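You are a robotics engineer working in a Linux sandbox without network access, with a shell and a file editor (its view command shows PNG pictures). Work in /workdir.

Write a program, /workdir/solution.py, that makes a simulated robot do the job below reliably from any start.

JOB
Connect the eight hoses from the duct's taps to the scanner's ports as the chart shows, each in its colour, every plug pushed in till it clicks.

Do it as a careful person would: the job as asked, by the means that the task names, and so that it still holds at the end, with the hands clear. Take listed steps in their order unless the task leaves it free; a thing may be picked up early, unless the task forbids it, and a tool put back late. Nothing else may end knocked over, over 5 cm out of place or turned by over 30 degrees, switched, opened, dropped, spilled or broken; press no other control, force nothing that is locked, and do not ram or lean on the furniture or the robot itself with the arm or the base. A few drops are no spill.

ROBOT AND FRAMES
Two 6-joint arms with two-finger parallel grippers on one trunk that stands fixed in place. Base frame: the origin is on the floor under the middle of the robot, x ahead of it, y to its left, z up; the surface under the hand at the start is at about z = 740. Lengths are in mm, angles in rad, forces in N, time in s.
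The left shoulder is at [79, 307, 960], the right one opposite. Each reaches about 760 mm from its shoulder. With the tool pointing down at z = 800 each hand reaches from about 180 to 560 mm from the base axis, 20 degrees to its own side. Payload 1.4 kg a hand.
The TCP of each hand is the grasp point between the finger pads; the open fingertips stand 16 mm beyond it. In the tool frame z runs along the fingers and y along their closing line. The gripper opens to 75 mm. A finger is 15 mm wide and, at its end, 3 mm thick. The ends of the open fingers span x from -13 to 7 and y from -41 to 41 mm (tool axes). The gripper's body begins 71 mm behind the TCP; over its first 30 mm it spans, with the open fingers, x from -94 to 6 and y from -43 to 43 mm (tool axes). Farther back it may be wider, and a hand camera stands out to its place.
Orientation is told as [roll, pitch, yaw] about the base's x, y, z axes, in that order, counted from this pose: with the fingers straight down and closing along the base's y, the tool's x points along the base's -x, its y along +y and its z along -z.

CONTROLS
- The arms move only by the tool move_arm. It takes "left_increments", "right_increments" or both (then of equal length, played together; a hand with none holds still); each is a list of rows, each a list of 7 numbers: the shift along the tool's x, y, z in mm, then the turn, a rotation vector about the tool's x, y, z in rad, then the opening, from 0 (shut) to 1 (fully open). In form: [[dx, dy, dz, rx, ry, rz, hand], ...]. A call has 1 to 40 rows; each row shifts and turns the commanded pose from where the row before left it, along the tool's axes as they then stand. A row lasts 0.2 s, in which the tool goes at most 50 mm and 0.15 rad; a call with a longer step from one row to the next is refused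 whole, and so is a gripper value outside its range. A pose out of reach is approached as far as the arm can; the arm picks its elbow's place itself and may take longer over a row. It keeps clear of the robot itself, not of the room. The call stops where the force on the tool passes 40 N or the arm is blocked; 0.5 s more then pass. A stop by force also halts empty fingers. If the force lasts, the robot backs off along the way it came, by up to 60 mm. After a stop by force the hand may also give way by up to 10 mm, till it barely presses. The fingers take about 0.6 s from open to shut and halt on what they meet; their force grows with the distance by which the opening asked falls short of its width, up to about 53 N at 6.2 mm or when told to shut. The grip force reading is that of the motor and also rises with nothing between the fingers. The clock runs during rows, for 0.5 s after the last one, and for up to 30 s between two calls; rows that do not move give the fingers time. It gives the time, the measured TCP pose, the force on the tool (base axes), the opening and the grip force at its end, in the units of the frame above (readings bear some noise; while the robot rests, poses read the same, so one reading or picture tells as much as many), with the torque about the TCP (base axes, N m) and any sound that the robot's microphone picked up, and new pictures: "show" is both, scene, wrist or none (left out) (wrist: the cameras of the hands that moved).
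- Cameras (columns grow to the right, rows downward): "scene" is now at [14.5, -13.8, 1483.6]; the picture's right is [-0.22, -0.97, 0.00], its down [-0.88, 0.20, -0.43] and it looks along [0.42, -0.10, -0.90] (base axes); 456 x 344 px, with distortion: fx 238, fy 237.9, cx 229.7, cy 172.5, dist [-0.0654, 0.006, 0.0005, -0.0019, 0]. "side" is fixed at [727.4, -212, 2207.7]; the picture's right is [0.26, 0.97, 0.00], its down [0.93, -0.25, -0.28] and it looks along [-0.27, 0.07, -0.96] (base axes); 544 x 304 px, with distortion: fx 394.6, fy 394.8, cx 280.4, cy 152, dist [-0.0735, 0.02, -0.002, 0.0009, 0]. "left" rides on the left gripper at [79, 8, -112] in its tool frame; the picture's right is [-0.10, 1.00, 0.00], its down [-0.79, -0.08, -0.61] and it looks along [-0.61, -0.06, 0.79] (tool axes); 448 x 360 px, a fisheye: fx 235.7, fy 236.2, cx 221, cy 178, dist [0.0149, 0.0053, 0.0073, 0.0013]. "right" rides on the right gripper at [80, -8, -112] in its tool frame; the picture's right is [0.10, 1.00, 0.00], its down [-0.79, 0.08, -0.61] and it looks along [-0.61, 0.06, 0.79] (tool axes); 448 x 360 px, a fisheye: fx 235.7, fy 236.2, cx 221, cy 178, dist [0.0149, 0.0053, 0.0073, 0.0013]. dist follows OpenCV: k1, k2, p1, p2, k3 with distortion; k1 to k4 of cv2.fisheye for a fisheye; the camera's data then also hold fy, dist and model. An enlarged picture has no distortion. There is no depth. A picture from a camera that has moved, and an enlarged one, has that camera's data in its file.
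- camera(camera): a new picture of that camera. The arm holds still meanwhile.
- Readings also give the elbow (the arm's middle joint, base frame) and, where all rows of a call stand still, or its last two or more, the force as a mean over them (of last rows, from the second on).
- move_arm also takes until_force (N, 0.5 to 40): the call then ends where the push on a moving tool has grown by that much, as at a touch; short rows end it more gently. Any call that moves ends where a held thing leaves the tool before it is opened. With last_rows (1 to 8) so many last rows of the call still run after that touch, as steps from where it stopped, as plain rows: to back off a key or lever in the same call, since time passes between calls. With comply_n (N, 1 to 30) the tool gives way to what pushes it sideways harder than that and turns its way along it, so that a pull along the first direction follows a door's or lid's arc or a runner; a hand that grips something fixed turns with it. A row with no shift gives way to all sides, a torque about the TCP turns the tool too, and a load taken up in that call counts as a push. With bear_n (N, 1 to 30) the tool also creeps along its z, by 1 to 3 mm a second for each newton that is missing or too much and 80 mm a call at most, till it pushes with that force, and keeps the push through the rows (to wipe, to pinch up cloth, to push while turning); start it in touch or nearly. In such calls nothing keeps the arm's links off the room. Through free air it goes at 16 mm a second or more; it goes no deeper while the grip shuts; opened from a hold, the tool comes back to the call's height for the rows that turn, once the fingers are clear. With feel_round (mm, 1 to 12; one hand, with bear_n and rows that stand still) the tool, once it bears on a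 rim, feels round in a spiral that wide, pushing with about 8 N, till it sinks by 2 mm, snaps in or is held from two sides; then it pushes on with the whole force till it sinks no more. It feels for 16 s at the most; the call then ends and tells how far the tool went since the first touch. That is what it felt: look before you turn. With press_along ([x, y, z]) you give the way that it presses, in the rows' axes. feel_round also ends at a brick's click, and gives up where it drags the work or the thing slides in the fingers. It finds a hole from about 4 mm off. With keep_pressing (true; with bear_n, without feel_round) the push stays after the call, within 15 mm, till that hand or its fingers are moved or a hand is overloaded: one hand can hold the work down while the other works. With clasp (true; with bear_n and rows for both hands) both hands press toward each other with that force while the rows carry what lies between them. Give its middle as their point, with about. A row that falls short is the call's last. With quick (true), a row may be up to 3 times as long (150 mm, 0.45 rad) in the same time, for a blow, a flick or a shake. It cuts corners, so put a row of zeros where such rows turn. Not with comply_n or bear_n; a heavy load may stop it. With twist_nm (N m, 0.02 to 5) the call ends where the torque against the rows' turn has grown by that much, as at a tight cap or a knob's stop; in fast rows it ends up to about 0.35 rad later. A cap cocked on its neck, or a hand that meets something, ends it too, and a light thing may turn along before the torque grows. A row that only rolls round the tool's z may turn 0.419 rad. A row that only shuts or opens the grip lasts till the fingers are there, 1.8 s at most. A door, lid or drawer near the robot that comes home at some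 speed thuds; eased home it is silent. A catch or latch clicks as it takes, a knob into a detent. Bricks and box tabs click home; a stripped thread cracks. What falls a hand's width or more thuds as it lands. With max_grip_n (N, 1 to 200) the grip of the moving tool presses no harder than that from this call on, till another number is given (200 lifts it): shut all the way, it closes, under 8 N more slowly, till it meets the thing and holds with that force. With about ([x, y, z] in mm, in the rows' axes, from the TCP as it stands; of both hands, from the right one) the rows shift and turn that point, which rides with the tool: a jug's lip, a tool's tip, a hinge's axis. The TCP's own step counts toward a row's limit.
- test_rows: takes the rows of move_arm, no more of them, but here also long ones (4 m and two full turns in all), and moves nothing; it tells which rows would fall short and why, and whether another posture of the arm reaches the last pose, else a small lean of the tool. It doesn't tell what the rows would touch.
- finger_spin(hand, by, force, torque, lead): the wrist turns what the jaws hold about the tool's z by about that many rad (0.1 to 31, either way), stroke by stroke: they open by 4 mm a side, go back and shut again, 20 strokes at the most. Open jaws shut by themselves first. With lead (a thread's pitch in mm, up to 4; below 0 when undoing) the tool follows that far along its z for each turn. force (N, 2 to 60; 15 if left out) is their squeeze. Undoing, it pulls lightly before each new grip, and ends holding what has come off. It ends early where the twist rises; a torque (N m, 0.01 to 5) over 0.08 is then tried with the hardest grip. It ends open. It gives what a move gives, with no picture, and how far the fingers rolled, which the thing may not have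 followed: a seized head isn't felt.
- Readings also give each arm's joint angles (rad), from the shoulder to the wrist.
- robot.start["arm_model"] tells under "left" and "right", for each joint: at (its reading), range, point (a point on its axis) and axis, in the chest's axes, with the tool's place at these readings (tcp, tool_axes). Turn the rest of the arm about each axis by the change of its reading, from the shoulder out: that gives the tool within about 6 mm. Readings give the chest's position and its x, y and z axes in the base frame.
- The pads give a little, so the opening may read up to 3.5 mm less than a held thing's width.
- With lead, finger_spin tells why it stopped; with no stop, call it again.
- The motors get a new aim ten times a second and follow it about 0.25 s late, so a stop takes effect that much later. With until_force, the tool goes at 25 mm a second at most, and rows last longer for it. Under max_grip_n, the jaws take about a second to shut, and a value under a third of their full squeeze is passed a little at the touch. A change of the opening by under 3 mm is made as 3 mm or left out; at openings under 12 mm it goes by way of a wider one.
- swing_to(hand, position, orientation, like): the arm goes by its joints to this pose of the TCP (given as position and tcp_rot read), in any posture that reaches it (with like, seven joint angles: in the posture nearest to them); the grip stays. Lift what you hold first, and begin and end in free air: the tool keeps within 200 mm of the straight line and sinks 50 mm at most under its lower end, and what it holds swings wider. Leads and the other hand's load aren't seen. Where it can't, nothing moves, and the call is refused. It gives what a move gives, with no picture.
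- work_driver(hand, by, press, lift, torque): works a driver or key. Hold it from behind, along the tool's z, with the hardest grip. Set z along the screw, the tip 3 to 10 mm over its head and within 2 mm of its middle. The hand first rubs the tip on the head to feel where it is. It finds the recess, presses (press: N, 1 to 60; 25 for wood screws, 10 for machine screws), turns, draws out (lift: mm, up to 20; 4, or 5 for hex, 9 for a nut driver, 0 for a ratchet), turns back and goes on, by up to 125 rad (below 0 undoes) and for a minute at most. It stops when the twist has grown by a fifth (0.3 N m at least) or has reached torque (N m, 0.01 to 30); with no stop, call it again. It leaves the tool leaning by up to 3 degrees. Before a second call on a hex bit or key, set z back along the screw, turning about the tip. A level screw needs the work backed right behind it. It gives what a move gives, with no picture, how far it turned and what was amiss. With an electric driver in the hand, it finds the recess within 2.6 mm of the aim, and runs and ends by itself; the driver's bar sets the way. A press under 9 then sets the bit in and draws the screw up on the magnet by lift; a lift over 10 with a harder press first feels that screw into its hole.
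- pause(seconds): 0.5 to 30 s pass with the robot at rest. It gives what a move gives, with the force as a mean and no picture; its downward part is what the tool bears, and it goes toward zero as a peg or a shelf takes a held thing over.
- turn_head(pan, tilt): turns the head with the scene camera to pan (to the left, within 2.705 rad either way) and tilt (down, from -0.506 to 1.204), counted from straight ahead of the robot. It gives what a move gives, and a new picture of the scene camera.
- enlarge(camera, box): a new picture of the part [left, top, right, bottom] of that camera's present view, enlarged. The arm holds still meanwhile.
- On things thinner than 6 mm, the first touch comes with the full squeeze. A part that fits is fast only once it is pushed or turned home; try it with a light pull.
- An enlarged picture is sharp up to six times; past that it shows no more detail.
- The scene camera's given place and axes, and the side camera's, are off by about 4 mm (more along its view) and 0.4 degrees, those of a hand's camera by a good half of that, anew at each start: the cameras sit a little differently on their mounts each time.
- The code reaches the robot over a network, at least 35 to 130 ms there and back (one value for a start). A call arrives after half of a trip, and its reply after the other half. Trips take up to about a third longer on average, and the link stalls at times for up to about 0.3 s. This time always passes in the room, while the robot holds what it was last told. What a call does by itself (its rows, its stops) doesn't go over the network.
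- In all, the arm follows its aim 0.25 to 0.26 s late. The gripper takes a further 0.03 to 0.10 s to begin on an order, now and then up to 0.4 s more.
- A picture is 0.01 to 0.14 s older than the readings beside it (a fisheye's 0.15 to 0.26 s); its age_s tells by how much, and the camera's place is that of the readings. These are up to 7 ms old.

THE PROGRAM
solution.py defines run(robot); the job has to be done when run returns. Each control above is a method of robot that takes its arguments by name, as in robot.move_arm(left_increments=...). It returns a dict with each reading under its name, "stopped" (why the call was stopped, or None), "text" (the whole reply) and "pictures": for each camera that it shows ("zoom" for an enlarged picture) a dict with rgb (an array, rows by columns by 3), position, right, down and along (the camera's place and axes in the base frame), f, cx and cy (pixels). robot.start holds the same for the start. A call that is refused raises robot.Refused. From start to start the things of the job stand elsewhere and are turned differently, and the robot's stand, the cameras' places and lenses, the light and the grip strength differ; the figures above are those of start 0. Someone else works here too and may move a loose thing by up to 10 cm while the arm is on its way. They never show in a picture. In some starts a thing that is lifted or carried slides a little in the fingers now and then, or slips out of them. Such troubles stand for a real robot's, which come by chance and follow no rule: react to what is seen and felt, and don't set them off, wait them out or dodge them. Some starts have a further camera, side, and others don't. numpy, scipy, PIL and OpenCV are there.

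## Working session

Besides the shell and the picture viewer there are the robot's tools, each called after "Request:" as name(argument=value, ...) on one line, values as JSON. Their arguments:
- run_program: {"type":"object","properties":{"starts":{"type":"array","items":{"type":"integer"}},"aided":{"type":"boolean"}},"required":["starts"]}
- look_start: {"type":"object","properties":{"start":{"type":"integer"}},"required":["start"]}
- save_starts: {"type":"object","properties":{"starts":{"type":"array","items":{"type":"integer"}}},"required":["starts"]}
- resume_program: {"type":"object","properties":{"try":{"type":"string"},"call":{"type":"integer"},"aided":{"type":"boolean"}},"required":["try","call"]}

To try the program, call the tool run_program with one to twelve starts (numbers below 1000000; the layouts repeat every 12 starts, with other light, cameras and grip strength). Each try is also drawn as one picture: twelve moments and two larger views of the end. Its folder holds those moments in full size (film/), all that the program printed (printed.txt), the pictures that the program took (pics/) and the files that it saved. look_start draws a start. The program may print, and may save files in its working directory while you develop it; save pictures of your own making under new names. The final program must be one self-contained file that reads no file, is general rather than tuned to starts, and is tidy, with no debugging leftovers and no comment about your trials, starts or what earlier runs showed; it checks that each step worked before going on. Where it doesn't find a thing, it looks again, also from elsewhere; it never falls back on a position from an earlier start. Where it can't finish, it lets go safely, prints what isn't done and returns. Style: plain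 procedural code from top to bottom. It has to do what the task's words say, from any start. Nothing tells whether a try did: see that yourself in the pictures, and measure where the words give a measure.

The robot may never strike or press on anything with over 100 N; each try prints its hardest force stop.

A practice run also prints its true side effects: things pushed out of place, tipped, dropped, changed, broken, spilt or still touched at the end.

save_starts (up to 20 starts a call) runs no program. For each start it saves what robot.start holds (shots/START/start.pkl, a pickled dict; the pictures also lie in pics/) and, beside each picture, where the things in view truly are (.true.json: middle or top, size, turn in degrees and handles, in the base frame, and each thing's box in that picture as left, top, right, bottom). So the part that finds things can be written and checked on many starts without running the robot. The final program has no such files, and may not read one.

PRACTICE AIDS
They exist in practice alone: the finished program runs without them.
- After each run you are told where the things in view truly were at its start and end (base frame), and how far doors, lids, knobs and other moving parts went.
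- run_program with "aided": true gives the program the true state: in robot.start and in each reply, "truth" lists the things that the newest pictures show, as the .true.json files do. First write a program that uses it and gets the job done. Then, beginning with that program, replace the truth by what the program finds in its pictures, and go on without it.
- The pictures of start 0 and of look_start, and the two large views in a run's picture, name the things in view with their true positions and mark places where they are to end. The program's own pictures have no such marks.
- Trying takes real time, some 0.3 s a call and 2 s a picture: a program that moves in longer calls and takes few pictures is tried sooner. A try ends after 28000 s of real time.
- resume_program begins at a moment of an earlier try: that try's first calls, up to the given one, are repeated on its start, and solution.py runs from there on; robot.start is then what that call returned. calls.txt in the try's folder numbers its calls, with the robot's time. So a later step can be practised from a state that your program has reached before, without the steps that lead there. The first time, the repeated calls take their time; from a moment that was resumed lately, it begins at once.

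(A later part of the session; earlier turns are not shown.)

Request:
run_program(starts=[0,1,2,3,4,5,6,7,8,9,10,11], aided=true)

```text
start 0: the program ran to its end; ended at 1251 s after 813 calls; force stops 2, the hardest at 40 N; side effects: none; picture: runs/042_start0/film.png
truly, at the start (base frame, mm): red test hose middle [361.0, 207.0, 744.0]; red hose plug middle [313.0, 116.0, 747.0], turned 165.0 degrees; red hose plug middle [354.0, 104.0, 747.0], turned 164.0 degrees; red test hose middle [519.0, 147.0, 744.0]; red hose plug middle [442.0, 79.0, 747.0], turned 143.0 degrees; red hose plug middle [476.0, 54.0, 747.0], turned 143.0 degrees; red test hose middle [452.0, 288.0, 744.0]; red hose plug middle [477.0, 189.0, 747.0], turned -153.0 degrees; red hose plug middle [516.0, 208.0, 747.0], turned -153.0 degrees; red test hose middle [552.0, 238.0, 745.0]; red hose plug middle [591.0, 142.0, 747.0], turned -147.0 degrees; red hose plug middle [630.0, 171.0, 747.0], turned -143.0 degrees; blue test hose middle [347.0, -593.0, 744.0]; blue hose plug middle [300.0, -502.0, 747.0], turned 16.0 degrees; blue hose plug middle [340.0, -490.0, 747.0], turned 16.0 degrees; blue test hose middle [416.0, -480.0, 744.0]
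truly, at the end (base frame, mm): red test hose middle [477.0, -88.0, 863.0]; red hose plug middle [387.0, -45.0, 790.0], turned -15.0 degrees; red hose plug middle [555.0, -95.0, 856.0], turned 44.0 degrees; red test hose middle [457.0, -3.0, 910.0]; red hose plug middle [555.0, -15.0, 856.0], turned 53.0 degrees; red hose plug middle [387.0, -3.0, 790.0], turned -71.0 degrees; red test hose middle [464.0, -113.0, 902.0]; red hose plug middle [555.0, -55.0, 856.0], turned 57.0 degrees; red hose plug middle [387.0, -171.0, 790.0], turned -77.0 degrees; red test hose middle [471.0, -40.0, 903.0]; red hose plug middle [555.0, 24.0, 856.0], turned 63.0 degrees; red hose plug middle [387.0, -87.0, 790.0], turned -66.0 degrees; blue test hose middle [461.0, -189.0, 902.0]; blue hose plug middle [555.0, -245.0, 856.0], turned 122.0 degrees; blue hose plug middle [387.0, -129.0, 790.0], turned -98.0 degrees; blue test hose middle [459.0, -240.0, 904.0]
blue hose from G to 8: the fingers do not get down to the plug
blue hose from G to 8: the fingers do not get down to the plug
blue hose from G to 8: the fingers do not get down to the plug
blue hose from G to 8: a place is out of reach
blue hose from G to 8: a place is out of reach
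blue hose from G to 8: a place is out of reach
blue hose from G to 8: the fingers do not get down to the plug
blue hose from G to 8: a place is out of reach
7 done

start 1: the program ran to its end; ended at 1808 s after 1147 calls; force stops 0; side effects: none; picture: runs/042_start1/film.png
truly, at the start (base frame, mm): red test hose middle [323.0, 267.0, 744.0]; red hose plug middle [306.0, 166.0, 747.0], turned -178.0 degrees; red hose plug middle [348.0, 167.0, 747.0], turned -178.0 degrees; red test hose middle [431.0, 150.0, 748.0]; red hose plug middle [451.0, 53.0, 747.0], turned -163.0 degrees; red hose plug middle [492.0, 65.0, 747.0], turned -163.0 degrees; red test hose middle [465.0, 238.0, 744.0]; red hose plug middle [420.0, 146.0, 747.0], turned 166.0 degrees; red hose plug middle [461.0, 136.0, 747.0], turned 166.0 degrees; red test hose middle [696.0, 234.0, 744.0]; red hose plug middle [644.0, 145.0, 747.0], turned 161.0 degrees; red hose plug middle [683.0, 132.0, 747.0], turned 161.0 degrees; blue test hose middle [315.0, -522.0, 746.0]; blue hose plug middle [296.0, -422.0, 747.0], turned 0.0 degrees; blue hose plug middle [329.0, -421.0, 747.0], turned 3.0 degrees; blue test hose middle [366.0, -503.0, 744.0]
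truly, at the end (base frame, mm): red test hose middle [477.0, -89.0, 874.0]; red hose plug middle [387.0, -45.0, 790.0], turned -20.0 degrees; red hose plug middle [555.0, -95.0, 856.0], turned 49.0 degrees; red test hose middle [483.0, -117.0, 876.0]; red hose plug middle [387.0, -171.0, 790.0], turned 22.0 degrees; red hose plug middle [555.0, -55.0, 856.0], turned 62.0 degrees; red test hose middle [465.0, -33.0, 903.0]; red hose plug middle [555.0, -15.0, 856.0], turned 56.0 degrees; red hose plug middle [387.0, -3.0, 790.0], turned 102.0 degrees; red test hose middle [461.0, -28.0, 902.0]; red hose plug middle [555.0, 25.0, 856.0], turned 69.0 degrees; red hose plug middle [387.0, -87.0, 790.0], turned -84.0 degrees; blue test hose middle [469.0, -238.0, 902.0]; blue hose plug middle [555.0, -205.0, 856.0], turned 140.0 degrees; blue hose plug middle [387.0, -255.0, 790.0], turned -103.0 degrees; blue test hose middle [466.0, -186.0, 902.0]
red hose from C to 5: the plug is not where it was seen
red hose from A to 3: the fingers did not close on the hose
red hose from A to 3: the fingers did not close on the hose
red hose from A to 3: the fingers did not close on the hose
red hose from A to 3: the plug is not where it was seen
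red hose from A to 3: the plug is not where it was seen
red hose from A to 3: the plug is not where it was seen
blue hose from G to 8: the fingers do not get down to the plug
blue hose from G to 8: a place is out of reach
blue hose from G to 8: a place is out of reach
blue hose from G to 8: the fingers do not get down to the plug
blue hose from G to 8: a place is out of reach
blue hose from G to 8: a place is out of reach
blue hose from G to 8: the fingers do not get down to the plug
blue hose from G to 8: a place is out of reach
blue hose from H to 6: the plug has shifted in the fingers
6 done

start 2: the program ran to its end; ended at 1394 s after 902 calls; force stops 0; side effects: none; picture: runs/042_start2/film.png
truly, at the start (base frame, mm): red test hose middle [264.0, 233.0, 744.0]; red hose plug middle [202.0, 151.0, 747.0], turned 155.0 degrees; red hose plug middle [240.0, 133.0, 747.0], turned 155.0 degrees; red test hose middle [360.0, 273.0, 744.0]; red hose plug middle [290.0, 198.0, 747.0], turned 149.0 degrees; red hose plug middle [326.0, 176.0, 747.0], turned 149.0 degrees; red test hose middle [427.0, 160.0, 744.0]; red hose plug middle [362.0, 84.0, 747.0], turned 145.0 degrees; red hose plug middle [396.0, 60.0, 747.0], turned 145.0 degrees; red test hose middle [513.0, 234.0, 744.0]; red hose plug middle [455.0, 149.0, 747.0], turned 157.0 degrees; red hose plug middle [494.0, 133.0, 747.0], turned 157.0 degrees; blue test hose middle [208.0, -518.0, 745.0]; blue hose plug middle [209.0, -422.0, 749.0], turned -176.0 degrees; blue hose plug middle [272.0, -443.0, 752.0], turned 134.0 degrees; blue test hose middle [294.0, -470.0, 744.0]
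truly, at the end (base frame, mm): red test hose middle [365.0, -60.0, 900.0]; red hose plug middle [455.0, -5.0, 856.0], turned 58.0 degrees; red hose plug middle [288.0, -121.0, 790.0], turned -64.0 degrees; red test hose middle [382.0, -32.0, 867.0]; red hose plug middle [287.0, 5.0, 790.0], turned -6.0 degrees; red hose plug middle [455.0, -45.0, 856.0], turned 45.0 degrees; red test hose middle [369.0, 13.0, 904.0]; red hose plug middle [455.0, 75.0, 856.0], turned 65.0 degrees; red hose plug middle [288.0, -37.0, 790.0], turned -61.0 degrees; red test hose middle [359.0, 53.0, 909.0]; red hose plug middle [455.0, 35.0, 856.0], turned 56.0 degrees; red hose plug middle [287.0, 47.0, 790.0], turned -66.0 degrees; blue test hose middle [377.0, -238.0, 886.0]; blue hose plug middle [454.0, -235.0, 856.0], turned -179.0 degrees; blue hose plug middle [287.0, -247.0, 790.0], turned 13.0 degrees; blue test hose middle [380.0, -129.0, 887.0]
blue hose from G to 8: the hanging plug does not come between the fingers
8 done

start 3: the program ran to its end; ended at 1046 s after 669 calls; force stops 3, the hardest at 40 N; side effects: none; picture: runs/042_start3/film.png
truly, at the start (base frame, mm): red test hose middle [278.0, 264.0, 744.0]; red hose plug middle [293.0, 163.0, 747.0], turned -159.0 degrees; red hose plug middle [332.0, 177.0, 747.0], turned -160.0 degrees; red test hose middle [415.0, 199.0, 744.0]; red hose plug middle [451.0, 103.0, 747.0], turned -147.0 degrees; red hose plug middle [486.0, 125.0, 747.0], turned -147.0 degrees; red test hose middle [495.0, 337.0, 744.0]; red hose plug middle [464.0, 240.0, 747.0], turned 175.0 degrees; red hose plug middle [506.0, 234.0, 747.0], turned 175.0 degrees; red test hose middle [563.0, 312.0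, 744.0]; red hose plug middle [563.0, 211.0, 747.0], turned -169.0 degrees; red hose plug middle [593.0, 215.0, 747.0], turned -174.0 degrees; blue test hose middle [344.0, -445.0, 744.0]; blue hose plug middle [299.0, -353.0, 747.0], turned 14.0 degrees; blue hose plug middle [340.0, -343.0, 747.0], turned 14.0 degrees; blue test hose middle [460.0, -414.0, 744.0]
truly, at the end (base frame, mm): red test hose middle [474.0, -39.0, 866.0]; red hose plug middle [387.0, 5.0, 790.0], turned -17.0 degrees; red hose plug middle [555.0, -45.0, 856.0], turned 43.0 degrees; red test hose middle [486.0, 1.0, 881.0]; red hose plug middle [387.0, -37.0, 790.0], turned -18.0 degrees; red hose plug middle [555.0, 75.0, 856.0], turned 65.0 degrees; red test hose middle [462.0, -59.0, 900.0]; red hose plug middle [555.0, -5.0, 856.0], turned 57.0 degrees; red hose plug middle [387.0, -121.0, 790.0], turned -89.0 degrees; red test hose middle [460.0, 49.0, 910.0]; red hose plug middle [555.0, 35.0, 856.0], turned 50.0 degrees; red hose plug middle [387.0, 47.0, 790.0], turned -76.0 degrees; blue test hose middle [462.0, -182.0, 906.0]; blue hose plug middle [555.0, -155.0, 856.0], turned 137.0 degrees; blue hose plug middle [387.0, -205.0, 790.0], turned -100.0 degrees; blue test hose middle [465.0, -132.0, 903.0]
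8 done

start 4: the program ran to its end; ended at 1032 s after 676 calls; force stops 1, the hardest at 40 N; side effects: none; picture: runs/042_start4/film.png
truly, at the start (base frame, mm): red test hose middle [457.0, 271.0, 745.0]; red hose plug middle [406.0, 182.0, 747.0], turned 162.0 degrees; red hose plug middle [446.0, 168.0, 747.0], turned 163.0 degrees; red test hose middle [298.0, 310.0, 744.0]; red hose plug middle [279.0, 209.0, 747.0], turned -179.0 degrees; red hose plug middle [321.0, 210.0, 747.0], turned -179.0 degrees; red test hose middle [499.0, 329.0, 744.0]; red hose plug middle [488.0, 227.0, 747.0], turned -174.0 degrees; red hose plug middle [532.0, 232.0, 747.0], turned -173.0 degrees; red test hose middle [646.0, 301.0, 744.0]; red hose plug middle [637.0, 199.0, 747.0], turned -173.0 degrees; red hose plug middle [679.0, 204.0, 747.0], turned -173.0 degrees; blue test hose middle [276.0, -393.0, 744.0]; blue hose plug middle [312.0, -297.0, 747.0], turned -32.0 degrees; blue hose plug middle [348.0, -319.0, 747.0], turned -32.0 degrees; blue test hose middle [389.0, -457.0, 744.0]
truly, at the end (base frame, mm): red test hose middle [463.0, -10.0, 900.0]; red hose plug middle [555.0, 45.0, 856.0], turned 61.0 degrees; red hose plug middle [387.0, -71.0, 790.0], turned -83.0 degrees; red test hose middle [474.0, 12.0, 867.0]; red hose plug middle [387.0, 55.0, 790.0], turned -18.0 degrees; red hose plug middle [555.0, 5.0, 856.0], turned 44.0 degrees; red test hose middle [477.0, 67.0, 868.0]; red hose plug middle [387.0, 97.0, 790.0], turned -16.0 degrees; red hose plug middle [555.0, 85.0, 856.0], turned 52.0 degrees; red test hose middle [461.0, 71.0, 902.0]; red hose plug middle [555.0, 125.0, 856.0], turned 71.0 degrees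; red hose plug middle [387.0, 13.0, 790.0], turned -78.0 degrees; blue test hose middle [463.0, -127.0, 906.0]; blue hose plug middle [555.0, -105.0, 856.0], turned 137.0 degrees; blue hose plug middle [387.0, -155.0, 790.0], turned -103.0 degrees; blue test hose middle [467.0, -80.0, 903.0]
8 done

start 5: the program ran to its end; ended at 2171 s after 1421 calls; force stops 2, the hardest at 44 N; side effects: none; picture: runs/042_start5/film.png
truly, at the start (base frame, mm): red test hose middle [294.0, 253.0, 744.0]; red hose plug middle [237.0, 167.0, 747.0], turned 158.0 degrees; red hose plug middle [276.0, 152.0, 747.0], turned 158.0 degrees; red test hose middle [404.0, 171.0, 744.0]; red hose plug middle [370.0, 85.0, 747.0], turned 152.0 degrees; red hose plug middle [407.0, 66.0, 747.0], turned 152.0 degrees; red test hose middle [428.0, 284.0, 744.0]; red hose plug middle [438.0, 182.0, 747.0], turned -162.0 degrees; red hose plug middle [478.0, 194.0, 747.0], turned -162.0 degrees; red test hose middle [598.0, 185.0, 744.0]; red hose plug middle [571.0, 85.0, 747.0], turned 177.0 degrees; red hose plug middle [613.0, 83.0, 747.0], turned 177.0 degrees; blue test hose middle [310.0, -503.0, 744.0]; blue hose plug middle [243.0, -428.0, 747.0], turned 34.0 degrees; blue hose plug middle [278.0, -404.0, 747.0], turned 34.0 degrees; blue test hose middle [408.0, -584.0, 744.0]
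truly, at the end (base frame, mm): red test hose middle [414.0, -58.0, 909.0]; red hose plug middle [505.0, -95.0, 856.0], turned 41.0 degrees; red hose plug middle [338.0, -45.0, 790.0], turned -46.0 degrees; red test hose middle [427.0, -35.0, 893.0]; red hose plug middle [505.0, -15.0, 856.0], turned 49.0 degrees; red hose plug middle [337.0, -3.0, 791.0], turned 145.0 degrees; red test hose middle [435.0, -126.0, 879.0]; red hose plug middle [337.0, -171.0, 790.0], turned -9.0 degrees; red hose plug middle [505.0, -55.0, 856.0], turned 54.0 degrees; red test hose middle [410.0, -31.0, 903.0]; red hose plug middle [505.0, 25.0, 856.0], turned 60.0 degrees; red hose plug middle [338.0, -87.0, 790.0], turned -79.0 degrees; blue test hose middle [414.0, -233.0, 908.0]; blue hose plug middle [505.0, -205.0, 856.0], turned 136.0 degrees; blue hose plug middle [337.0, -255.0, 790.0], turned -123.0 degrees; blue test hose middle [418.0, -262.0, 904.0]
red hose from B to 1: the fingers do not get down to the plug
red hose from B to 1: the fingers did not close on the plug
red hose from B to 1: the pin does not find hole 1
blue hose from G to 8: a place is out of reach
blue hose from G to 8: a place is out of reach
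blue hose from G to 8: a place is out of reach
blue hose from G to 8: a place is out of reach
blue hose from G to 8: a place is out of reach
blue hose from G to 8: a place is out of reach
blue hose from G to 8: the fingers do not get down to the plug
8 done

start 6: the program ran to its end; ended at 2604 s after 1487 calls; force stops 1, the hardest at 40 N; side effects: none; picture: runs/042_start6/film.png
truly, at the start (base frame, mm): red test hose middle [303.0, 443.0, 744.0]; red hose plug middle [297.0, 340.0, 747.0], turned -171.0 degrees; red hose plug middle [339.0, 346.0, 747.0], turned -171.0 degrees; red test hose middle [426.0, 326.0, 744.0]; red hose plug middle [461.0, 230.0, 747.0], turned -148.0 degrees; red hose plug middle [497.0, 252.0, 747.0], turned -148.0 degrees; red test hose middle [488.0, 448.0, 744.0]; red hose plug middle [476.0, 346.0, 747.0], turned -175.0 degrees; red hose plug middle [517.0, 350.0, 747.0], turned -175.0 degrees; red test hose middle [574.0, 366.0, 744.0]; red hose plug middle [599.0, 266.0, 747.0], turned -154.0 degrees; red hose plug middle [637.0, 285.0, 747.0], turned -154.0 degrees; blue test hose middle [320.0, -392.0, 745.0]; blue hose plug middle [304.0, -290.0, 747.0], turned -2.0 degrees; blue hose plug middle [349.0, -293.0, 747.0], turned -4.0 degrees; blue test hose middle [367.0, -350.0, 744.0]
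truly, at the end (base frame, mm): red test hose middle [474.0, 109.0, 865.0]; red hose plug middle [387.0, 155.0, 790.0], turned -18.0 degrees; red hose plug middle [555.0, 105.0, 856.0], turned 42.0 degrees; red test hose middle [456.0, 186.0, 909.0]; red hose plug middle [555.0, 185.0, 856.0], turned 50.0 degrees; red hose plug middle [387.0, 197.0, 790.0], turned -63.0 degrees; red test hose middle [464.0, 86.0, 903.0]; red hose plug middle [555.0, 145.0, 856.0], turned 59.0 degrees; red hose plug middle [387.0, 29.0, 790.0], turned -59.0 degrees; red test hose middle [466.0, 163.0, 904.0]; red hose plug middle [555.0, 225.0, 856.0], turned 69.0 degrees; red hose plug middle [387.0, 113.0, 790.0], turned -64.0 degrees; blue test hose middle [457.0, -26.0, 908.0]; blue hose plug middle [554.0, -5.0, 856.0], turned 137.0 degrees; blue hose plug middle [387.0, -55.0, 790.0], turned -114.0 degrees; blue test hose middle [466.0, 18.0, 904.0]
blue hose from G to 8: a place is out of reach
blue hose from G to 8: the hanging plug does not come between the fingers
blue hose from G to 8: the hanging plug does not come between the fingers
blue hose from G to 8: the hanging plug does not come between the fingers
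blue hose from G to 8: a place is out of reach
blue hose from G to 8: the hanging plug does not come between the fingers
blue hose from G to 8: the hanging plug does not come between the fingers
blue hose from G to 8: the hanging plug does not come between the fingers
blue hose from H to 6: the hanging plug does not come between the fingers
blue hose from H to 6: the hanging plug does not come between the fingers
blue hose from H to 6: the hanging plug does not come between the fingers
blue hose from H to 6: the hanging plug does not come between the fingers
blue hose from H to 6: the hanging plug does not come between the fingers
blue hose from H to 6: the hanging plug does not come between the fingers
blue hose from H to 6: the hanging plug does not come between the fingers
blue hose from H to 6: the hanging plug does not come between the fingers
6 done

start 7: the program ran to its end; ended at 927 s after 616 calls; force stops 1, the hardest at 40 N; side effects: none; picture: runs/042_start7/film.png
truly, at the start (base frame, mm): red test hose middle [260.0, 332.0, 744.0]; red hose plug middle [263.0, 229.0, 747.0], turned -167.0 degrees; red hose plug middle [303.0, 239.0, 747.0], turned -167.0 degrees; red test hose middle [375.0, 316.0, 744.0]; red hose plug middle [351.0, 216.0, 747.0], turned 178.0 degrees; red hose plug middle [393.0, 215.0, 747.0], turned 178.0 degrees; red test hose middle [454.0, 234.0, 744.0]; red hose plug middle [414.0, 139.0, 747.0], turned 169.0 degrees; red hose plug middle [456.0, 132.0, 747.0], turned 169.0 degrees; red test hose middle [515.0, 313.0, 744.0]; red hose plug middle [516.0, 210.0, 747.0], turned -167.0 degrees; red hose plug middle [557.0, 219.0, 747.0], turned -167.0 degrees; blue test hose middle [224.0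, -438.0, 744.0]; blue hose plug middle [258.0, -342.0, 747.0], turned -31.0 degrees; blue hose plug middle [294.0, -363.0, 747.0], turned -31.0 degrees; blue test hose middle [377.0, -428.0, 744.0]
truly, at the end (base frame, mm): red test hose middle [425.0, -37.0, 864.0]; red hose plug middle [337.0, 5.0, 790.0], turned -15.0 degrees; red hose plug middle [505.0, -45.0, 856.0], turned 43.0 degrees; red test hose middle [430.0, -71.0, 868.0]; red hose plug middle [337.0, -121.0, 790.0], turned -11.0 degrees; red hose plug middle [505.0, -5.0, 856.0], turned 56.0 degrees; red test hose middle [407.0, 38.0, 909.0]; red hose plug middle [505.0, 35.0, 856.0], turned 51.0 degrees; red hose plug middle [337.0, 47.0, 790.0], turned -73.0 degrees; red test hose middle [417.0, 14.0, 905.0]; red hose plug middle [505.0, 75.0, 856.0], turned 65.0 degrees; red hose plug middle [337.0, -37.0, 790.0], turned -67.0 degrees; blue test hose middle [425.0, -163.0, 863.0]; blue hose plug middle [337.0, -205.0, 790.0], turned -162.0 degrees; blue hose plug middle [505.0, -155.0, 856.0], turned 141.0 degrees; blue test hose middle [410.0, -240.0, 908.0]
8 done

start 8: the program crashed; ended at 379 s after 268 calls; force stops 0; side effects: red test hose a is still touched; red test hose is still touched; red test hose is still touched; picture: runs/042_start8/film.png
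truly, at the start (base frame, mm): red test hose middle [343.0, 269.0, 744.0]; red hose plug middle [354.0, 166.0, 747.0], turned -161.0 degrees; red hose plug middle [394.0, 180.0, 747.0], turned -162.0 degrees; red test hose middle [275.0, 331.0, 744.0]; red hose plug middle [233.0, 238.0, 747.0], turned 167.0 degrees; red hose plug middle [272.0, 227.0, 747.0], turned 169.0 degrees; red test hose middle [425.0, 356.0, 744.0]; red hose plug middle [390.0, 259.0, 747.0], turned 172.0 degrees; red hose plug middle [432.0, 254.0, 747.0], turned 172.0 degrees; red test hose middle [530.0, 309.0, 744.0]; red hose plug middle [538.0, 206.0, 747.0], turned -163.0 degrees; red hose plug middle [578.0, 218.0, 747.0], turned -163.0 degrees; blue test hose middle [189.0, -433.0, 744.0]; blue hose plug middle [189.0, -331.0, 747.0], turned -12.0 degrees; blue hose plug middle [230.0, -339.0, 747.0], turned -12.0 degrees; blue test hose middle [293.0, -434.0, 744.0]
truly, at the end (base frame, mm): red test hose middle [363.0, -14.0, 903.0]; red hose plug middle [455.0, 45.0, 856.0], turned 55.0 degrees; red hose plug middle [287.0, -71.0, 790.0], turned -56.0 degrees; red test hose middle [384.0, 93.0, 856.0]; red hose plug middle [288.0, 97.0, 794.0], turned -8.0 degrees; red hose plug middle [455.0, 85.0, 856.0], turned 49.0 degrees; red test hose middle [380.0, 18.0, 858.0]; red hose plug middle [288.0, 55.0, 790.0], turned -3.0 degrees; red hose plug middle [455.0, 5.0, 856.0], turned 40.0 degrees; red test hose middle [531.0, 309.0, 744.0]; red hose plug middle [538.0, 206.0, 747.0], turned -163.0 degrees; red hose plug middle [578.0, 218.0, 747.0], turned -163.0 degrees; blue test hose middle [189.0, -433.0, 744.0]; blue hose plug middle [189.0, -331.0, 747.0], turned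 -12.0 degrees; blue hose plug middle [230.0, -339.0, 747.0], turned -12.0 degrees; blue test hose middle [293.0, -434.0, 744.0]
red hose from B to 1: an arm was held up
Traceback (most recent call last):
  File "solution.py", line 1653, in run
    work_on(*row)
    ~~~~~~~^^^^^^
  File "solution.py", line 1636, in work_on
    recover(near, keep=attempt % 3 and not give_up)
    ~~~~~~~^^^^^^^^^^^^^^^^^^^^^^^^^^^^^^^^^^^^^^^^
  File "solution.py", line 1615, in recover
    return let_go(*[hand for hand in SIDE if STATE["opening"][hand] == 0])
  File "solution.py", line 1555, in let_go
    relax(*hands, opening=26)
    ~~~~~^^^^^^^^^^^^^^^^^^^^
  File "solution.py", line 1507, in relax
    play({hand: [joints(hand) + STATE["sag"][hand]] * 3 for hand in hands})
    ~~~~^^^^^^^^^^^^^^^^^^^^^^^^^^^^^^^^^^^^^^^^^^^^^^^^^^^^^^^^^^^^^^^^^^^
  File "solution.py", line 235, in play
    for k in range(len(next(iter(aims.values())))):
                       ~~~~^^^^^^^^^^^^^^^^^^^^^
StopIteration

start 9: the program ran to its end; ended at 1867 s after 1160 calls; force stops 0; side effects: none; picture: runs/042_start9/film.png
truly, at the start (base frame, mm): red test hose middle [294.0, 406.0, 744.0]; red hose plug middle [300.0, 303.0, 747.0], turned -165.0 degrees; red hose plug middle [341.0, 314.0, 747.0], turned -165.0 degrees; red test hose middle [413.0, 427.0, 744.0]; red hose plug middle [401.0, 325.0, 747.0], turned -175.0 degrees; red hose plug middle [443.0, 329.0, 747.0], turned -175.0 degrees; red test hose middle [533.0, 333.0, 748.0]; red hose plug middle [467.0, 262.0, 748.0], turned -48.0 degrees; red hose plug middle [495.0, 241.0, 747.0], turned -18.0 degrees; red test hose middle [579.0, 315.0, 744.0]; red hose plug middle [622.0, 224.0, 747.0], turned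 -142.0 degrees; red hose plug middle [656.0, 244.0, 747.0], turned -143.0 degrees; blue test hose middle [373.0, -323.0, 744.0]; blue hose plug middle [308.0, -244.0, 747.0], turned 29.0 degrees; blue hose plug middle [344.0, -224.0, 747.0], turned 28.0 degrees; blue test hose middle [409.0, -424.0, 746.0]
truly, at the end (base frame, mm): red test hose middle [462.0, 42.0, 902.0]; red hose plug middle [555.0, 95.0, 856.0], turned 57.0 degrees; red hose plug middle [387.0, -21.0, 790.0], turned -72.0 degrees; red test hose middle [466.0, 101.0, 902.0]; red hose plug middle [555.0, 55.0, 856.0], turned 41.0 degrees; red hose plug middle [387.0, 105.0, 790.0], turned -70.0 degrees; red test hose middle [461.0, 122.0, 903.0]; red hose plug middle [388.0, 63.0, 790.0], turned 126.0 degrees; red hose plug middle [555.0, 175.0, 856.0], turned -114.0 degrees; red test hose middle [465.0, 119.0, 901.0]; red hose plug middle [387.0, 147.0, 790.0], turned -20.0 degrees; red hose plug middle [555.0, 135.0, 856.0], turned 51.0 degrees; blue test hose middle [489.0, -104.0, 876.0]; blue hose plug middle [387.0, -63.0, 790.0], turned 136.0 degrees; blue hose plug middle [555.0, -175.0, 856.0], turned -58.0 degrees; blue test hose middle [451.0, -76.0, 883.0]
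red hose from A to 3: the plug is not where it was seen
blue hose from E to 7: the fingers did not close on the hose
blue hose from E to 7: the plug is not where it was seen
blue hose from E to 7: an arm was held up
blue hose from E to 7: the fingers do not get down to the plug
blue hose from F to 4: the fingers do not get down to the plug
blue hose from H to 6: the plug is not where it was seen
blue hose from H to 6: the fingers do not get down to the plug
8 done

start 10: the program ran to its end; ended at 1275 s after 906 calls; force stops 0; side effects: none; picture: runs/042_start10/film.png
truly, at the start (base frame, mm): red test hose middle [354.0, 208.0, 744.0]; red hose plug middle [292.0, 126.0, 747.0], turned 155.0 degrees; red hose plug middle [330.0, 108.0, 747.0], turned 155.0 degrees; red test hose middle [440.0, 205.0, 744.0]; red hose plug middle [451.0, 104.0, 747.0], turned -165.0 degrees; red hose plug middle [492.0, 115.0, 747.0], turned -165.0 degrees; red test hose middle [478.0, 297.0, 744.0]; red hose plug middle [473.0, 194.0, 747.0], turned -171.0 degrees; red hose plug middle [515.0, 201.0, 747.0], turned -171.0 degrees; red test hose middle [672.0, 297.0, 744.0]; red hose plug middle [620.0, 208.0, 747.0], turned 162.0 degrees; red hose plug middle [660.0, 195.0, 747.0], turned 162.0 degrees; blue test hose middle [324.0, -531.0, 745.0]; blue hose plug middle [305.0, -429.0, 747.0], turned 0.0 degrees; blue hose plug middle [354.0, -432.0, 747.0], turned -5.0 degrees; blue test hose middle [507.0, -394.0, 744.0]
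truly, at the end (base frame, mm): red test hose middle [478.0, -31.0, 861.0]; red hose plug middle [387.0, 5.0, 790.0], turned -2.0 degrees; red hose plug middle [555.0, -45.0, 856.0], turned 37.0 degrees; red test hose middle [460.0, 50.0, 908.0]; red hose plug middle [555.0, 35.0, 856.0], turned 39.0 degrees; red hose plug middle [387.0, 47.0, 790.0], turned -63.0 degrees; red test hose middle [482.0, -78.0, 878.0]; red hose plug middle [387.0, -121.0, 791.0], turned -12.0 degrees; red hose plug middle [555.0, -5.0, 856.0], turned 50.0 degrees; red test hose middle [485.0, 2.0, 878.0]; red hose plug middle [387.0, -37.0, 790.0], turned -4.0 degrees; red hose plug middle [555.0, 75.0, 856.0], turned 60.0 degrees; blue test hose middle [462.0, -175.0, 906.0]; blue hose plug middle [555.0, -155.0, 856.0], turned 132.0 degrees; blue hose plug middle [387.0, -205.0, 790.0], turned -111.0 degrees; blue test hose middle [458.0, -242.0, 909.0]
blue hose from H to 6: the fingers do not get down to the plug
8 done

start 11: the program ran to its end; ended at 1152 s after 737 calls; force stops 1, the hardest at 40 N; side effects: none; picture: runs/042_start11/film.png
truly, at the start (base frame, mm): red test hose middle [380.0, 439.0, 744.0]; red hose plug middle [371.0, 337.0, 747.0], turned -173.0 degrees; red hose plug middle [412.0, 342.0, 747.0], turned -173.0 degrees; red test hose middle [461.0, 373.0, 745.0]; red hose plug middle [415.0, 280.0, 747.0], turned 167.0 degrees; red hose plug middle [463.0, 270.0, 747.0], turned 169.0 degrees; red test hose middle [549.0, 284.0, 749.0]; red hose plug middle [514.0, 185.0, 747.0], turned -172.0 degrees; red hose plug middle [556.0, 191.0, 747.0], turned -172.0 degrees; red test hose middle [516.0, 362.0, 745.0];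 red hose plug middle [551.0, 265.0, 747.0], turned -147.0 degrees; red hose plug middle [591.0, 290.0, 747.0], turned -146.0 degrees; blue test hose middle [352.0, -345.0, 744.0]; blue hose plug middle [345.0, -243.0, 747.0], turned -8.0 degrees; blue hose plug middle [386.0, -248.0, 747.0], turned -8.0 degrees; blue test hose middle [446.0, -393.0, 744.0]
truly, at the end (base frame, mm): red test hose middle [514.0, 90.0, 907.0]; red hose plug middle [605.0, 55.0, 856.0], turned 45.0 degrees; red hose plug middle [437.0, 105.0, 790.0], turned -66.0 degrees; red test hose middle [522.0, 25.0, 902.0]; red hose plug middle [605.0, 95.0, 856.0], turned 62.0 degrees; red hose plug middle [437.0, -21.0, 790.0], turned -46.0 degrees; red test hose middle [504.0, 145.0, 906.0]; red hose plug middle [605.0, 135.0, 856.0], turned 54.0 degrees; red hose plug middle [437.0, 147.0, 790.0], turned -42.0 degrees; red test hose middle [512.0, 120.0, 904.0]; red hose plug middle [605.0, 175.0, 856.0], turned 72.0 degrees; red hose plug middle [437.0, 63.0, 790.0], turned -76.0 degrees; blue test hose middle [514.0, -80.0, 906.0]; blue hose plug middle [605.0, -55.0, 856.0], turned 127.0 degrees; blue hose plug middle [437.0, -105.0, 790.0], turned -103.0 degrees; blue test hose middle [518.0, -31.0, 903.0]
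red hose from A to 3: the fingers do not get down to the plug
blue hose from H to 6: the plug is not where it was seen
8 done
```

```bash
cd /workdir; rm -rf dev/src_v2; cp -r src dev/src_v2; python3 dev/sum.py $(for i in 0 1 2 3 4 5 6 7 8 9 10 11; do echo runs/042_start$i; done) | sed 's/the fingers do not get down to the plug/not down/g; s/the hanging plug does not come between the fingers/no handover/g; s/the plug is not where it was seen/not there/g; s/a place is out of reach/reach/g' | cut -c1-210
```

```text
## runs/042_start0
13 D2: Slllh Hhhh f0.47/0.12 D+ 2+ D@28 2@34
80 C5: Slllh Hhhhh f0.47/0.31 C+ 5+ (146 force) C@28 5@36
156 B1: Slllh Hhhhh f0.48/0.34 B+ 1+ B@28 1@34
228 A3: S P(4.0) Slllh Hhhhh f0.44/0.34 A+ 3+ (318 force) A@28 3@34
326 E7: Sllllh Hhhh f0.26/0.54 E+ 7+ E@28 7@28
396 F4: Slllllh Hhhhh f0.96/0.86 F+ 4+ F@28 4@28
472 G8: S P(3.8) Slllll !515[not down]
516 G8: Slllll !538[not down]
539 G8: Slllll !561[not down]
562 G8: S P(3.6) Slllh Hhhhh f0.56/0.87 !620[reach]
621 G8: f0.57/0.88 !624[reach]
625 G8: f0.61/0.87 !628[reach]
639 G8: Slllll !661[not down]
662 G8: Sl !673[reach]
674 H6: S P(3.0) Slllh Hhhhhhhh f0.71/0.86 H- H- H+ 6+ H@28 6@28
## runs/042_start1
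13 D2: Slllh Hhhh f0.76/0.29 D+ 2+ D@28 2@34
82 C5: Sl !96[not there]
97 C5: S P(3.4) S P(3.4) S P(3.4) Slllh Hhhh f0.61/0.42 C+ 5+ C@28 5@40
235 B1: S P(3.0) Slllh Hhhh Hhhhh <poor grip 2.07>h Hhhhhh f0.67/0.5 B+ 1+ B@28 1@28
361 A3: S P(0.0) !377[the fingers did not close on the hose]
379 A3: S P(0.0) !394[the fingers did not close on the hose]
396 A3: S P(0.0) !411[the fingers did not close on the hose]
413 A3: S P(3.0) S !444[not there]
445 A3: S !456[not there]
457 A3: S !468[not there]
469 A3: Slllh Hhhhhh f0.71/0.45 A+ 3+ A@28 3@34
558 E7: Sllllh Hhhh f0.35/0.63 E+ 7+ E@28 7@28
635 F4: Slllh Hhhh f0.6/0.65 F+ 4+ F@28 4@28
705 G8: Slllll !728[not down]
729 G8: S P(3.4) Slllllh Hhhh f0.47/0.62 !790[reach]
791 G8: f0.5/0.69 !794[reach]
805 G8: Slllll !827[not down]
828 G8: S P(3.4) Slllh Hhhh f0.2/0.35 !883[reach]
884 G8: f0.2/0.41 !887[reach]
898 G8: Slllll !920[not down]
921 G8: S P(3.4) Slllh Hhhh f0.44/0.42 !976[reach]
987 H6: S P(3.4) S P(3.4) S P(4.2) Sllllh Hhhh f0.41/0.75 H- H+ 6+ !1139[the plug has shifted in the fingers]
## runs/042_start2
13 D2: Slllh Hhhh f0.6/0.45 D+ 2+ D@28~~~~ 2@38s
94 C5: Slllh Hhhhh f0.6/0.39 C+ 5+ C@28~~~ 5@38s
185 B1: S P(4.0) Slllh Hhhhh f0.67/0.32 B+ 1+ B@28~~~~ 1@38s
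294 A3: S P(3.7) Slllh Hhhhh f0.61/0.38 A- A+ 3+ A@28~~~ 3@44s
421 E7: Slllllh Hhhhh f0.34/0.68 E+ 7+ E@28~~~~ 7@32s
510 F4: Slllh Hhhh f0.21/0.58 F+ 4+ F@34~~~~ 4@32s
593 G8: Sllllh Hhhh Hh Hhhhhhh Hhhh !664[no handover]
665 G8:h Hhhh Hhh Hhhhhhhh f0.13/1.24h Hhhhh Hhhhhh f0.14/0.47 G+ 8+ G@34 8@26
779 H6: S P(3.4) Sllllh Hhhhh f0.32/0.58 H+ 6+ H@34~~~~ 6@38s
## runs/042_start3
13 D2: Slllh Hhhh f0.62/0.36 D+ 2+ D@28 2@28
82 C5: Slllh Hhhh f0.58/0.69 C+ 5+ C@28 5@34
155 B1: Slllh Hhhhh f0.73/0.51 B+ 1+ B@28 (225 force) 1@28
227 A3: S P(3.7) Slllh Hhhh f0.72/0.49 A+ 3+ A@28 3@28
319 E7: Slllh Hhhhh f0.66/0.55 E+ 7+ E@28 7@28
388 F4: Slllh Hhhh f0.35/0.53 F+ 4+ F@28 4@28
460 G8: Slllh Hhhh f0.36/0.55 G+ 8+ G@28 (532 force) 8@28
534 H6: S P(2.2) S P(3.7) S P(2.8) Slllh Hhhh f0.23/0.53 H+ 6+ H@28 (661 force) 6@28
## runs/042_start4
13 D2: Slllh Hhhh f0.79/0.4 D+ 2+ D@28 2@28
79 C5: Sllllh Hhhhh f0.72/0.37 C+ 5+ C@28 (154 force) 5@34
156 B1: Slllllh Hhhh f0.81/0.28 B+ 1+ B@28 1@28
233 A3: S P(2.0) Slllh Hhhhh f0.76/0.3 A+ 3+ A@28 3@34
326 E7: Slllh Hhhhh f0.4/0.74 E+ 7+ E@28 7@28
410 F4: Slllh Hhhhh f0.65/0.74 F+ 4+ F@28 4@28
488 G8: Slllh Hhhhh f0.5/0.76 G+ 8+ G@28 8@28
558 H6: S P(3.1) S P(3.7) Slllh Hhhhh f0.25/0.77 H+ 6+ H@28 6@28
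## runs/042_start5
15 D2: Slllh Hhhh f0.73/0.43 D+ 2+ D@28 (83 force) 2@34
85 C5: Slllh Hhhh f0.66/0.17 C+ 5+ C@28 (157 force) 5@34
159 B1: Slllll !182[not down]
183 B1: Slllh Hhhh LOST(214) !214[the fingers did not close on the plug]
216 B1:h Hhhhhhhh Hhhh f0.75/0.33 B+ !465[the pin does not find hole 1]
476 B1: Slllh Hhhhhhhhhh Hhhh f0.53/0.16 B+ 1+ B@28 1@28
573 A3: S P(3.1) Slllh Hhhh f0.9/0.51 A- A- A- A- A+ 3+ A@28~ 3@32s
752 E7: Slllh Hhhhh f0.43/0.48 E+ 7+ E@28 7@28
825 F4: S P(3.8) S P(3.6) Slllh Hhhhh f0.51/0.86 F+ 4+ F@28 4@28
936 G8: S P(3.4) S P(3.6) S P(3.8) S P(3.6) S P(3.0) S P(3.1) Slllh Hhhh f0.33/0.48 !1092[reach]
1093 G8: f0.37/0.46 !1096[reach]
1097 G8: f0.33/0.45 !1100[reach]
1111 G8: Slllh Hhhh f0.37/0.82 !1146[reach]
1147 G8: f0.4/0.81 !1150[reach]
1151 G8: f0.41/0.78 !1154[reach]
1165 G8: Slllll !1187[not down]
1188 G8: S P(3.8) Sllllh Hhhhh f0.44/0.55 G+ 8- 8+ G@28 8@28
1318 H6: Slllllh Hhhhh f0.32/0.41 H- H+ 6+ H@28 6@28
## runs/042_start6
13 D2: Slllh Hhhh f0.67/0.24 D+ 2+ D@28 (77 force) 2@28
79 C5: Slllh Hhhhhhh f0.56/0.31 C+ 5+ C@28 5@28
156 B1: Slllh Hhhhh f0.55/0.33 B+ 1+ B@28 1@28
228 A3: S P(3.4) Slllh Hhhh f0.47/0.43 A+ 3+ A@28 3@28
317 E7: Slllh Hhhhh f0.34/0.51 E+ 7+ E@28 7@28
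392 F4: Slllh Hhhhh f0.43/0.39 F+ 4+ F@28 4@28
464 G8: Slllllh Hhhh !503[reach]
504 G8:h Hhhhhh Hhhhhhhhhh Hhhhh Hhhh !571[no handover]
572 G8:h Hhhhhhh Hhhhhh Hhhhh Hhhhh !634[no handover]
642 G8: Slllh Hhhhhh Hhhhh Hhhh Hhhhhh !718[no handover]
719 G8:h Hhh !727[reach]
728 G8:h Hhh Hhhhhhhhhh Hhhhh Hhhhhhhhh !801[no handover]
809 G8: Slllh Hhh Hhhhhhhhhh Hhh Hh !879[no handover]
880 G8:h Hhh Hhhhhhhhhh Hhhh Hhhhhh !942[no handover]
950 H6: Slllh Hhh Hhhhhhhhhh Hhhh Hhhh !1027[no handover]
1028 H6:h Hhh Hhhhhhhhhh Hhh Hhhh !1083[no handover]
1084 H6:h Hhh Hhhhhhhhhh Hhhh Hhh !1139[no handover]
1147 H6: Slllh Hhh Hhhhhhhhhh Hhh Hh !1217[no handover]
1218 H6:h Hhh Hhhhhhhhhh Hhhh Hhhh !1275[no handover]
1276 H6:h Hhh Hhhhhhhhhh Hhh Hhhh !1330[no handover]
1338 H6: Slllh Hhh Hhhhhhhhhh Hhh Hh !1408[no handover]
1409 H6:h Hhh Hhhhhhhhhh Hhhh Hhhhhhh !1474[no handover]
## runs/042_start7
13 D2: Slllh Hhhh f0.53/0.4 D+ 2+ D@28 2@34
80 C5: Slllh Hhhh f0.54/0.71 C+ 5+ C@28 5@34
153 B1: Slllh Hhhh f0.53/0.45 B+ 1+ B@28 1@32
224 A3: Slllh Hhhhh f0.75/0.33 A+ 3+ A@28 (302 force) 3@34
304 E7: Slllh Hhhh f0.31/0.4 E+ 7+ E@28 7@28
376 F4: Slllh Hhhh f0.1/0.55 F+ 4+ F@34 4@28
448 G8: Slllh Hhhhh f0.55/0.74 G+ 8+ G@28 8@28
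518 H6: S P(2.9) Slllh Hhhhh f0.39/0.44 H+ 6+ H@28 6@28
## runs/042_start8
13 D2: Slllh Hhhhh f0.39/0.19 D+ 2+ D@28~~~~ 2@32s
94 C5: Slllh Hhhh f0.84/0.26 C+ 5- 5+ C@28~~ 5@32s
194 B1: Slllh Hhhh f0.47/0.36 B+ 1+ B@28~~~ !268[an arm was held up]
## runs/042_start9
13 D2: Slllh Hhhhh f0.55/0.24 D+ 2+ D@28 2@28
83 C5: Slllh Hhhhh f0.65/0.34 C+ 5+ C@28 5@28
156 B1: Slllh Hhhh f0.65/0.32 B- B+ 1+ B@28 1@28
242 A3: S !254[not there]
255 A3: S P(3.8) Slllh Hhhh f0.57/0.09 A+ 3+ A@28 3@28
343 E7: S P(3.1) S P(4.3) S P(3.8) S P(0.0) !419[the fingers did not close on the hose]
421 E7: S P(3.1) S !452[not there]
453 E7: S P(3.1) S P(3.1) S P(3.1) S P(3.1) Sllllh Hhhhhh (575 left the tool) !575[an arm was held up] LOST(575)
584 E7: Slllll !606[not down]
607 E7: S P(2.9) Sllllh Hhhhh f0.51/0.59 E+ 7+ E@28 7@28
703 F4: S P(3.6) S P(2.9) Slllll !766[not down]
767 F4: Sllllh Hhhhhh f0.16/0.6 F+ 4+ F@28 4@34
851 G8: S P(3.1) Slllllh Hhhhh f0.26/0.55 G+ 8+ G@28 8@28
955 H6: S S P(3.8) S S P(3.1) S Slll !1030[not there]
1031 H6: S Slllll !1058[not down]
1059 H6: S Sllllh Hhhh f0.86/0.27 H+ 6- 6+ H@28 6@28
## runs/042_start10
13 D2: Slllh Hhhh f0.66/0.17 D+ 2+ D@28 2@28
79 C5: Slllh Hhhh f0.69/0.19 C+ 5- 5+ (171 blocked) C@34 5@28
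177 B1: Sllllh Hhhhh f0.8/0.49 B- B+ 1+ B@28 1@28
263 A3: S P(3.1) Slllllh Hhhh f0.58/0.17 A+ 3- 3+ A@28 3@34
384 E7: Slllh Hhhhh f0.31/0.74 E+ 7- 7+ E@28 7@28
532 F4: Slllh Hhhhh f0.28/0.46 F+ 4+ F@28 4@34
607 G8: Slllh Hhhhh f0.53/0.56 G+ 8+ G@28 8@28
712 H6: S P(2.6) S P(3.9) S P(3.4) Slllll !795[not down]
796 H6: S P(3.6) S P(3.1) Slllh Hhhh f0.26/0.51 H+ 6+ H@28 6@28
## runs/042_start11
13 D2: Slllh Hhhhh f0.64/0.37 D+ 2+ (76 force) D@28 2@28
82 C5: Slllh Hhhhhh f0.61/0.41 C+ 5+ C@28 5@28
157 B1: S P(3.7) Slllh Hhhhhh f0.55/0.53 B+ 1+ B@28 1@28
252 A3: S P(3.7) Slllll !295[not down]
296 A3: S P(4.0) Slllh Hhhh f0.58/0.19 A- A+ 3+ A@28 3@28
406 E7: Slllh Hhhhh f0.43/0.74 E+ 7+ E@28 7@28
480 F4: Slllh Hhhhh f0.79/0.7 F+ 4+ F@28 4@28
559 G8: Slllh Hhhhh f0.45/0.64 G+ 8+ G@28 8@28
631 H6: S !643[not there]
644 H6: S P(3.1) Slllh Hhhh f0.56/0.63 H+ 6+ H@28 6@28
```

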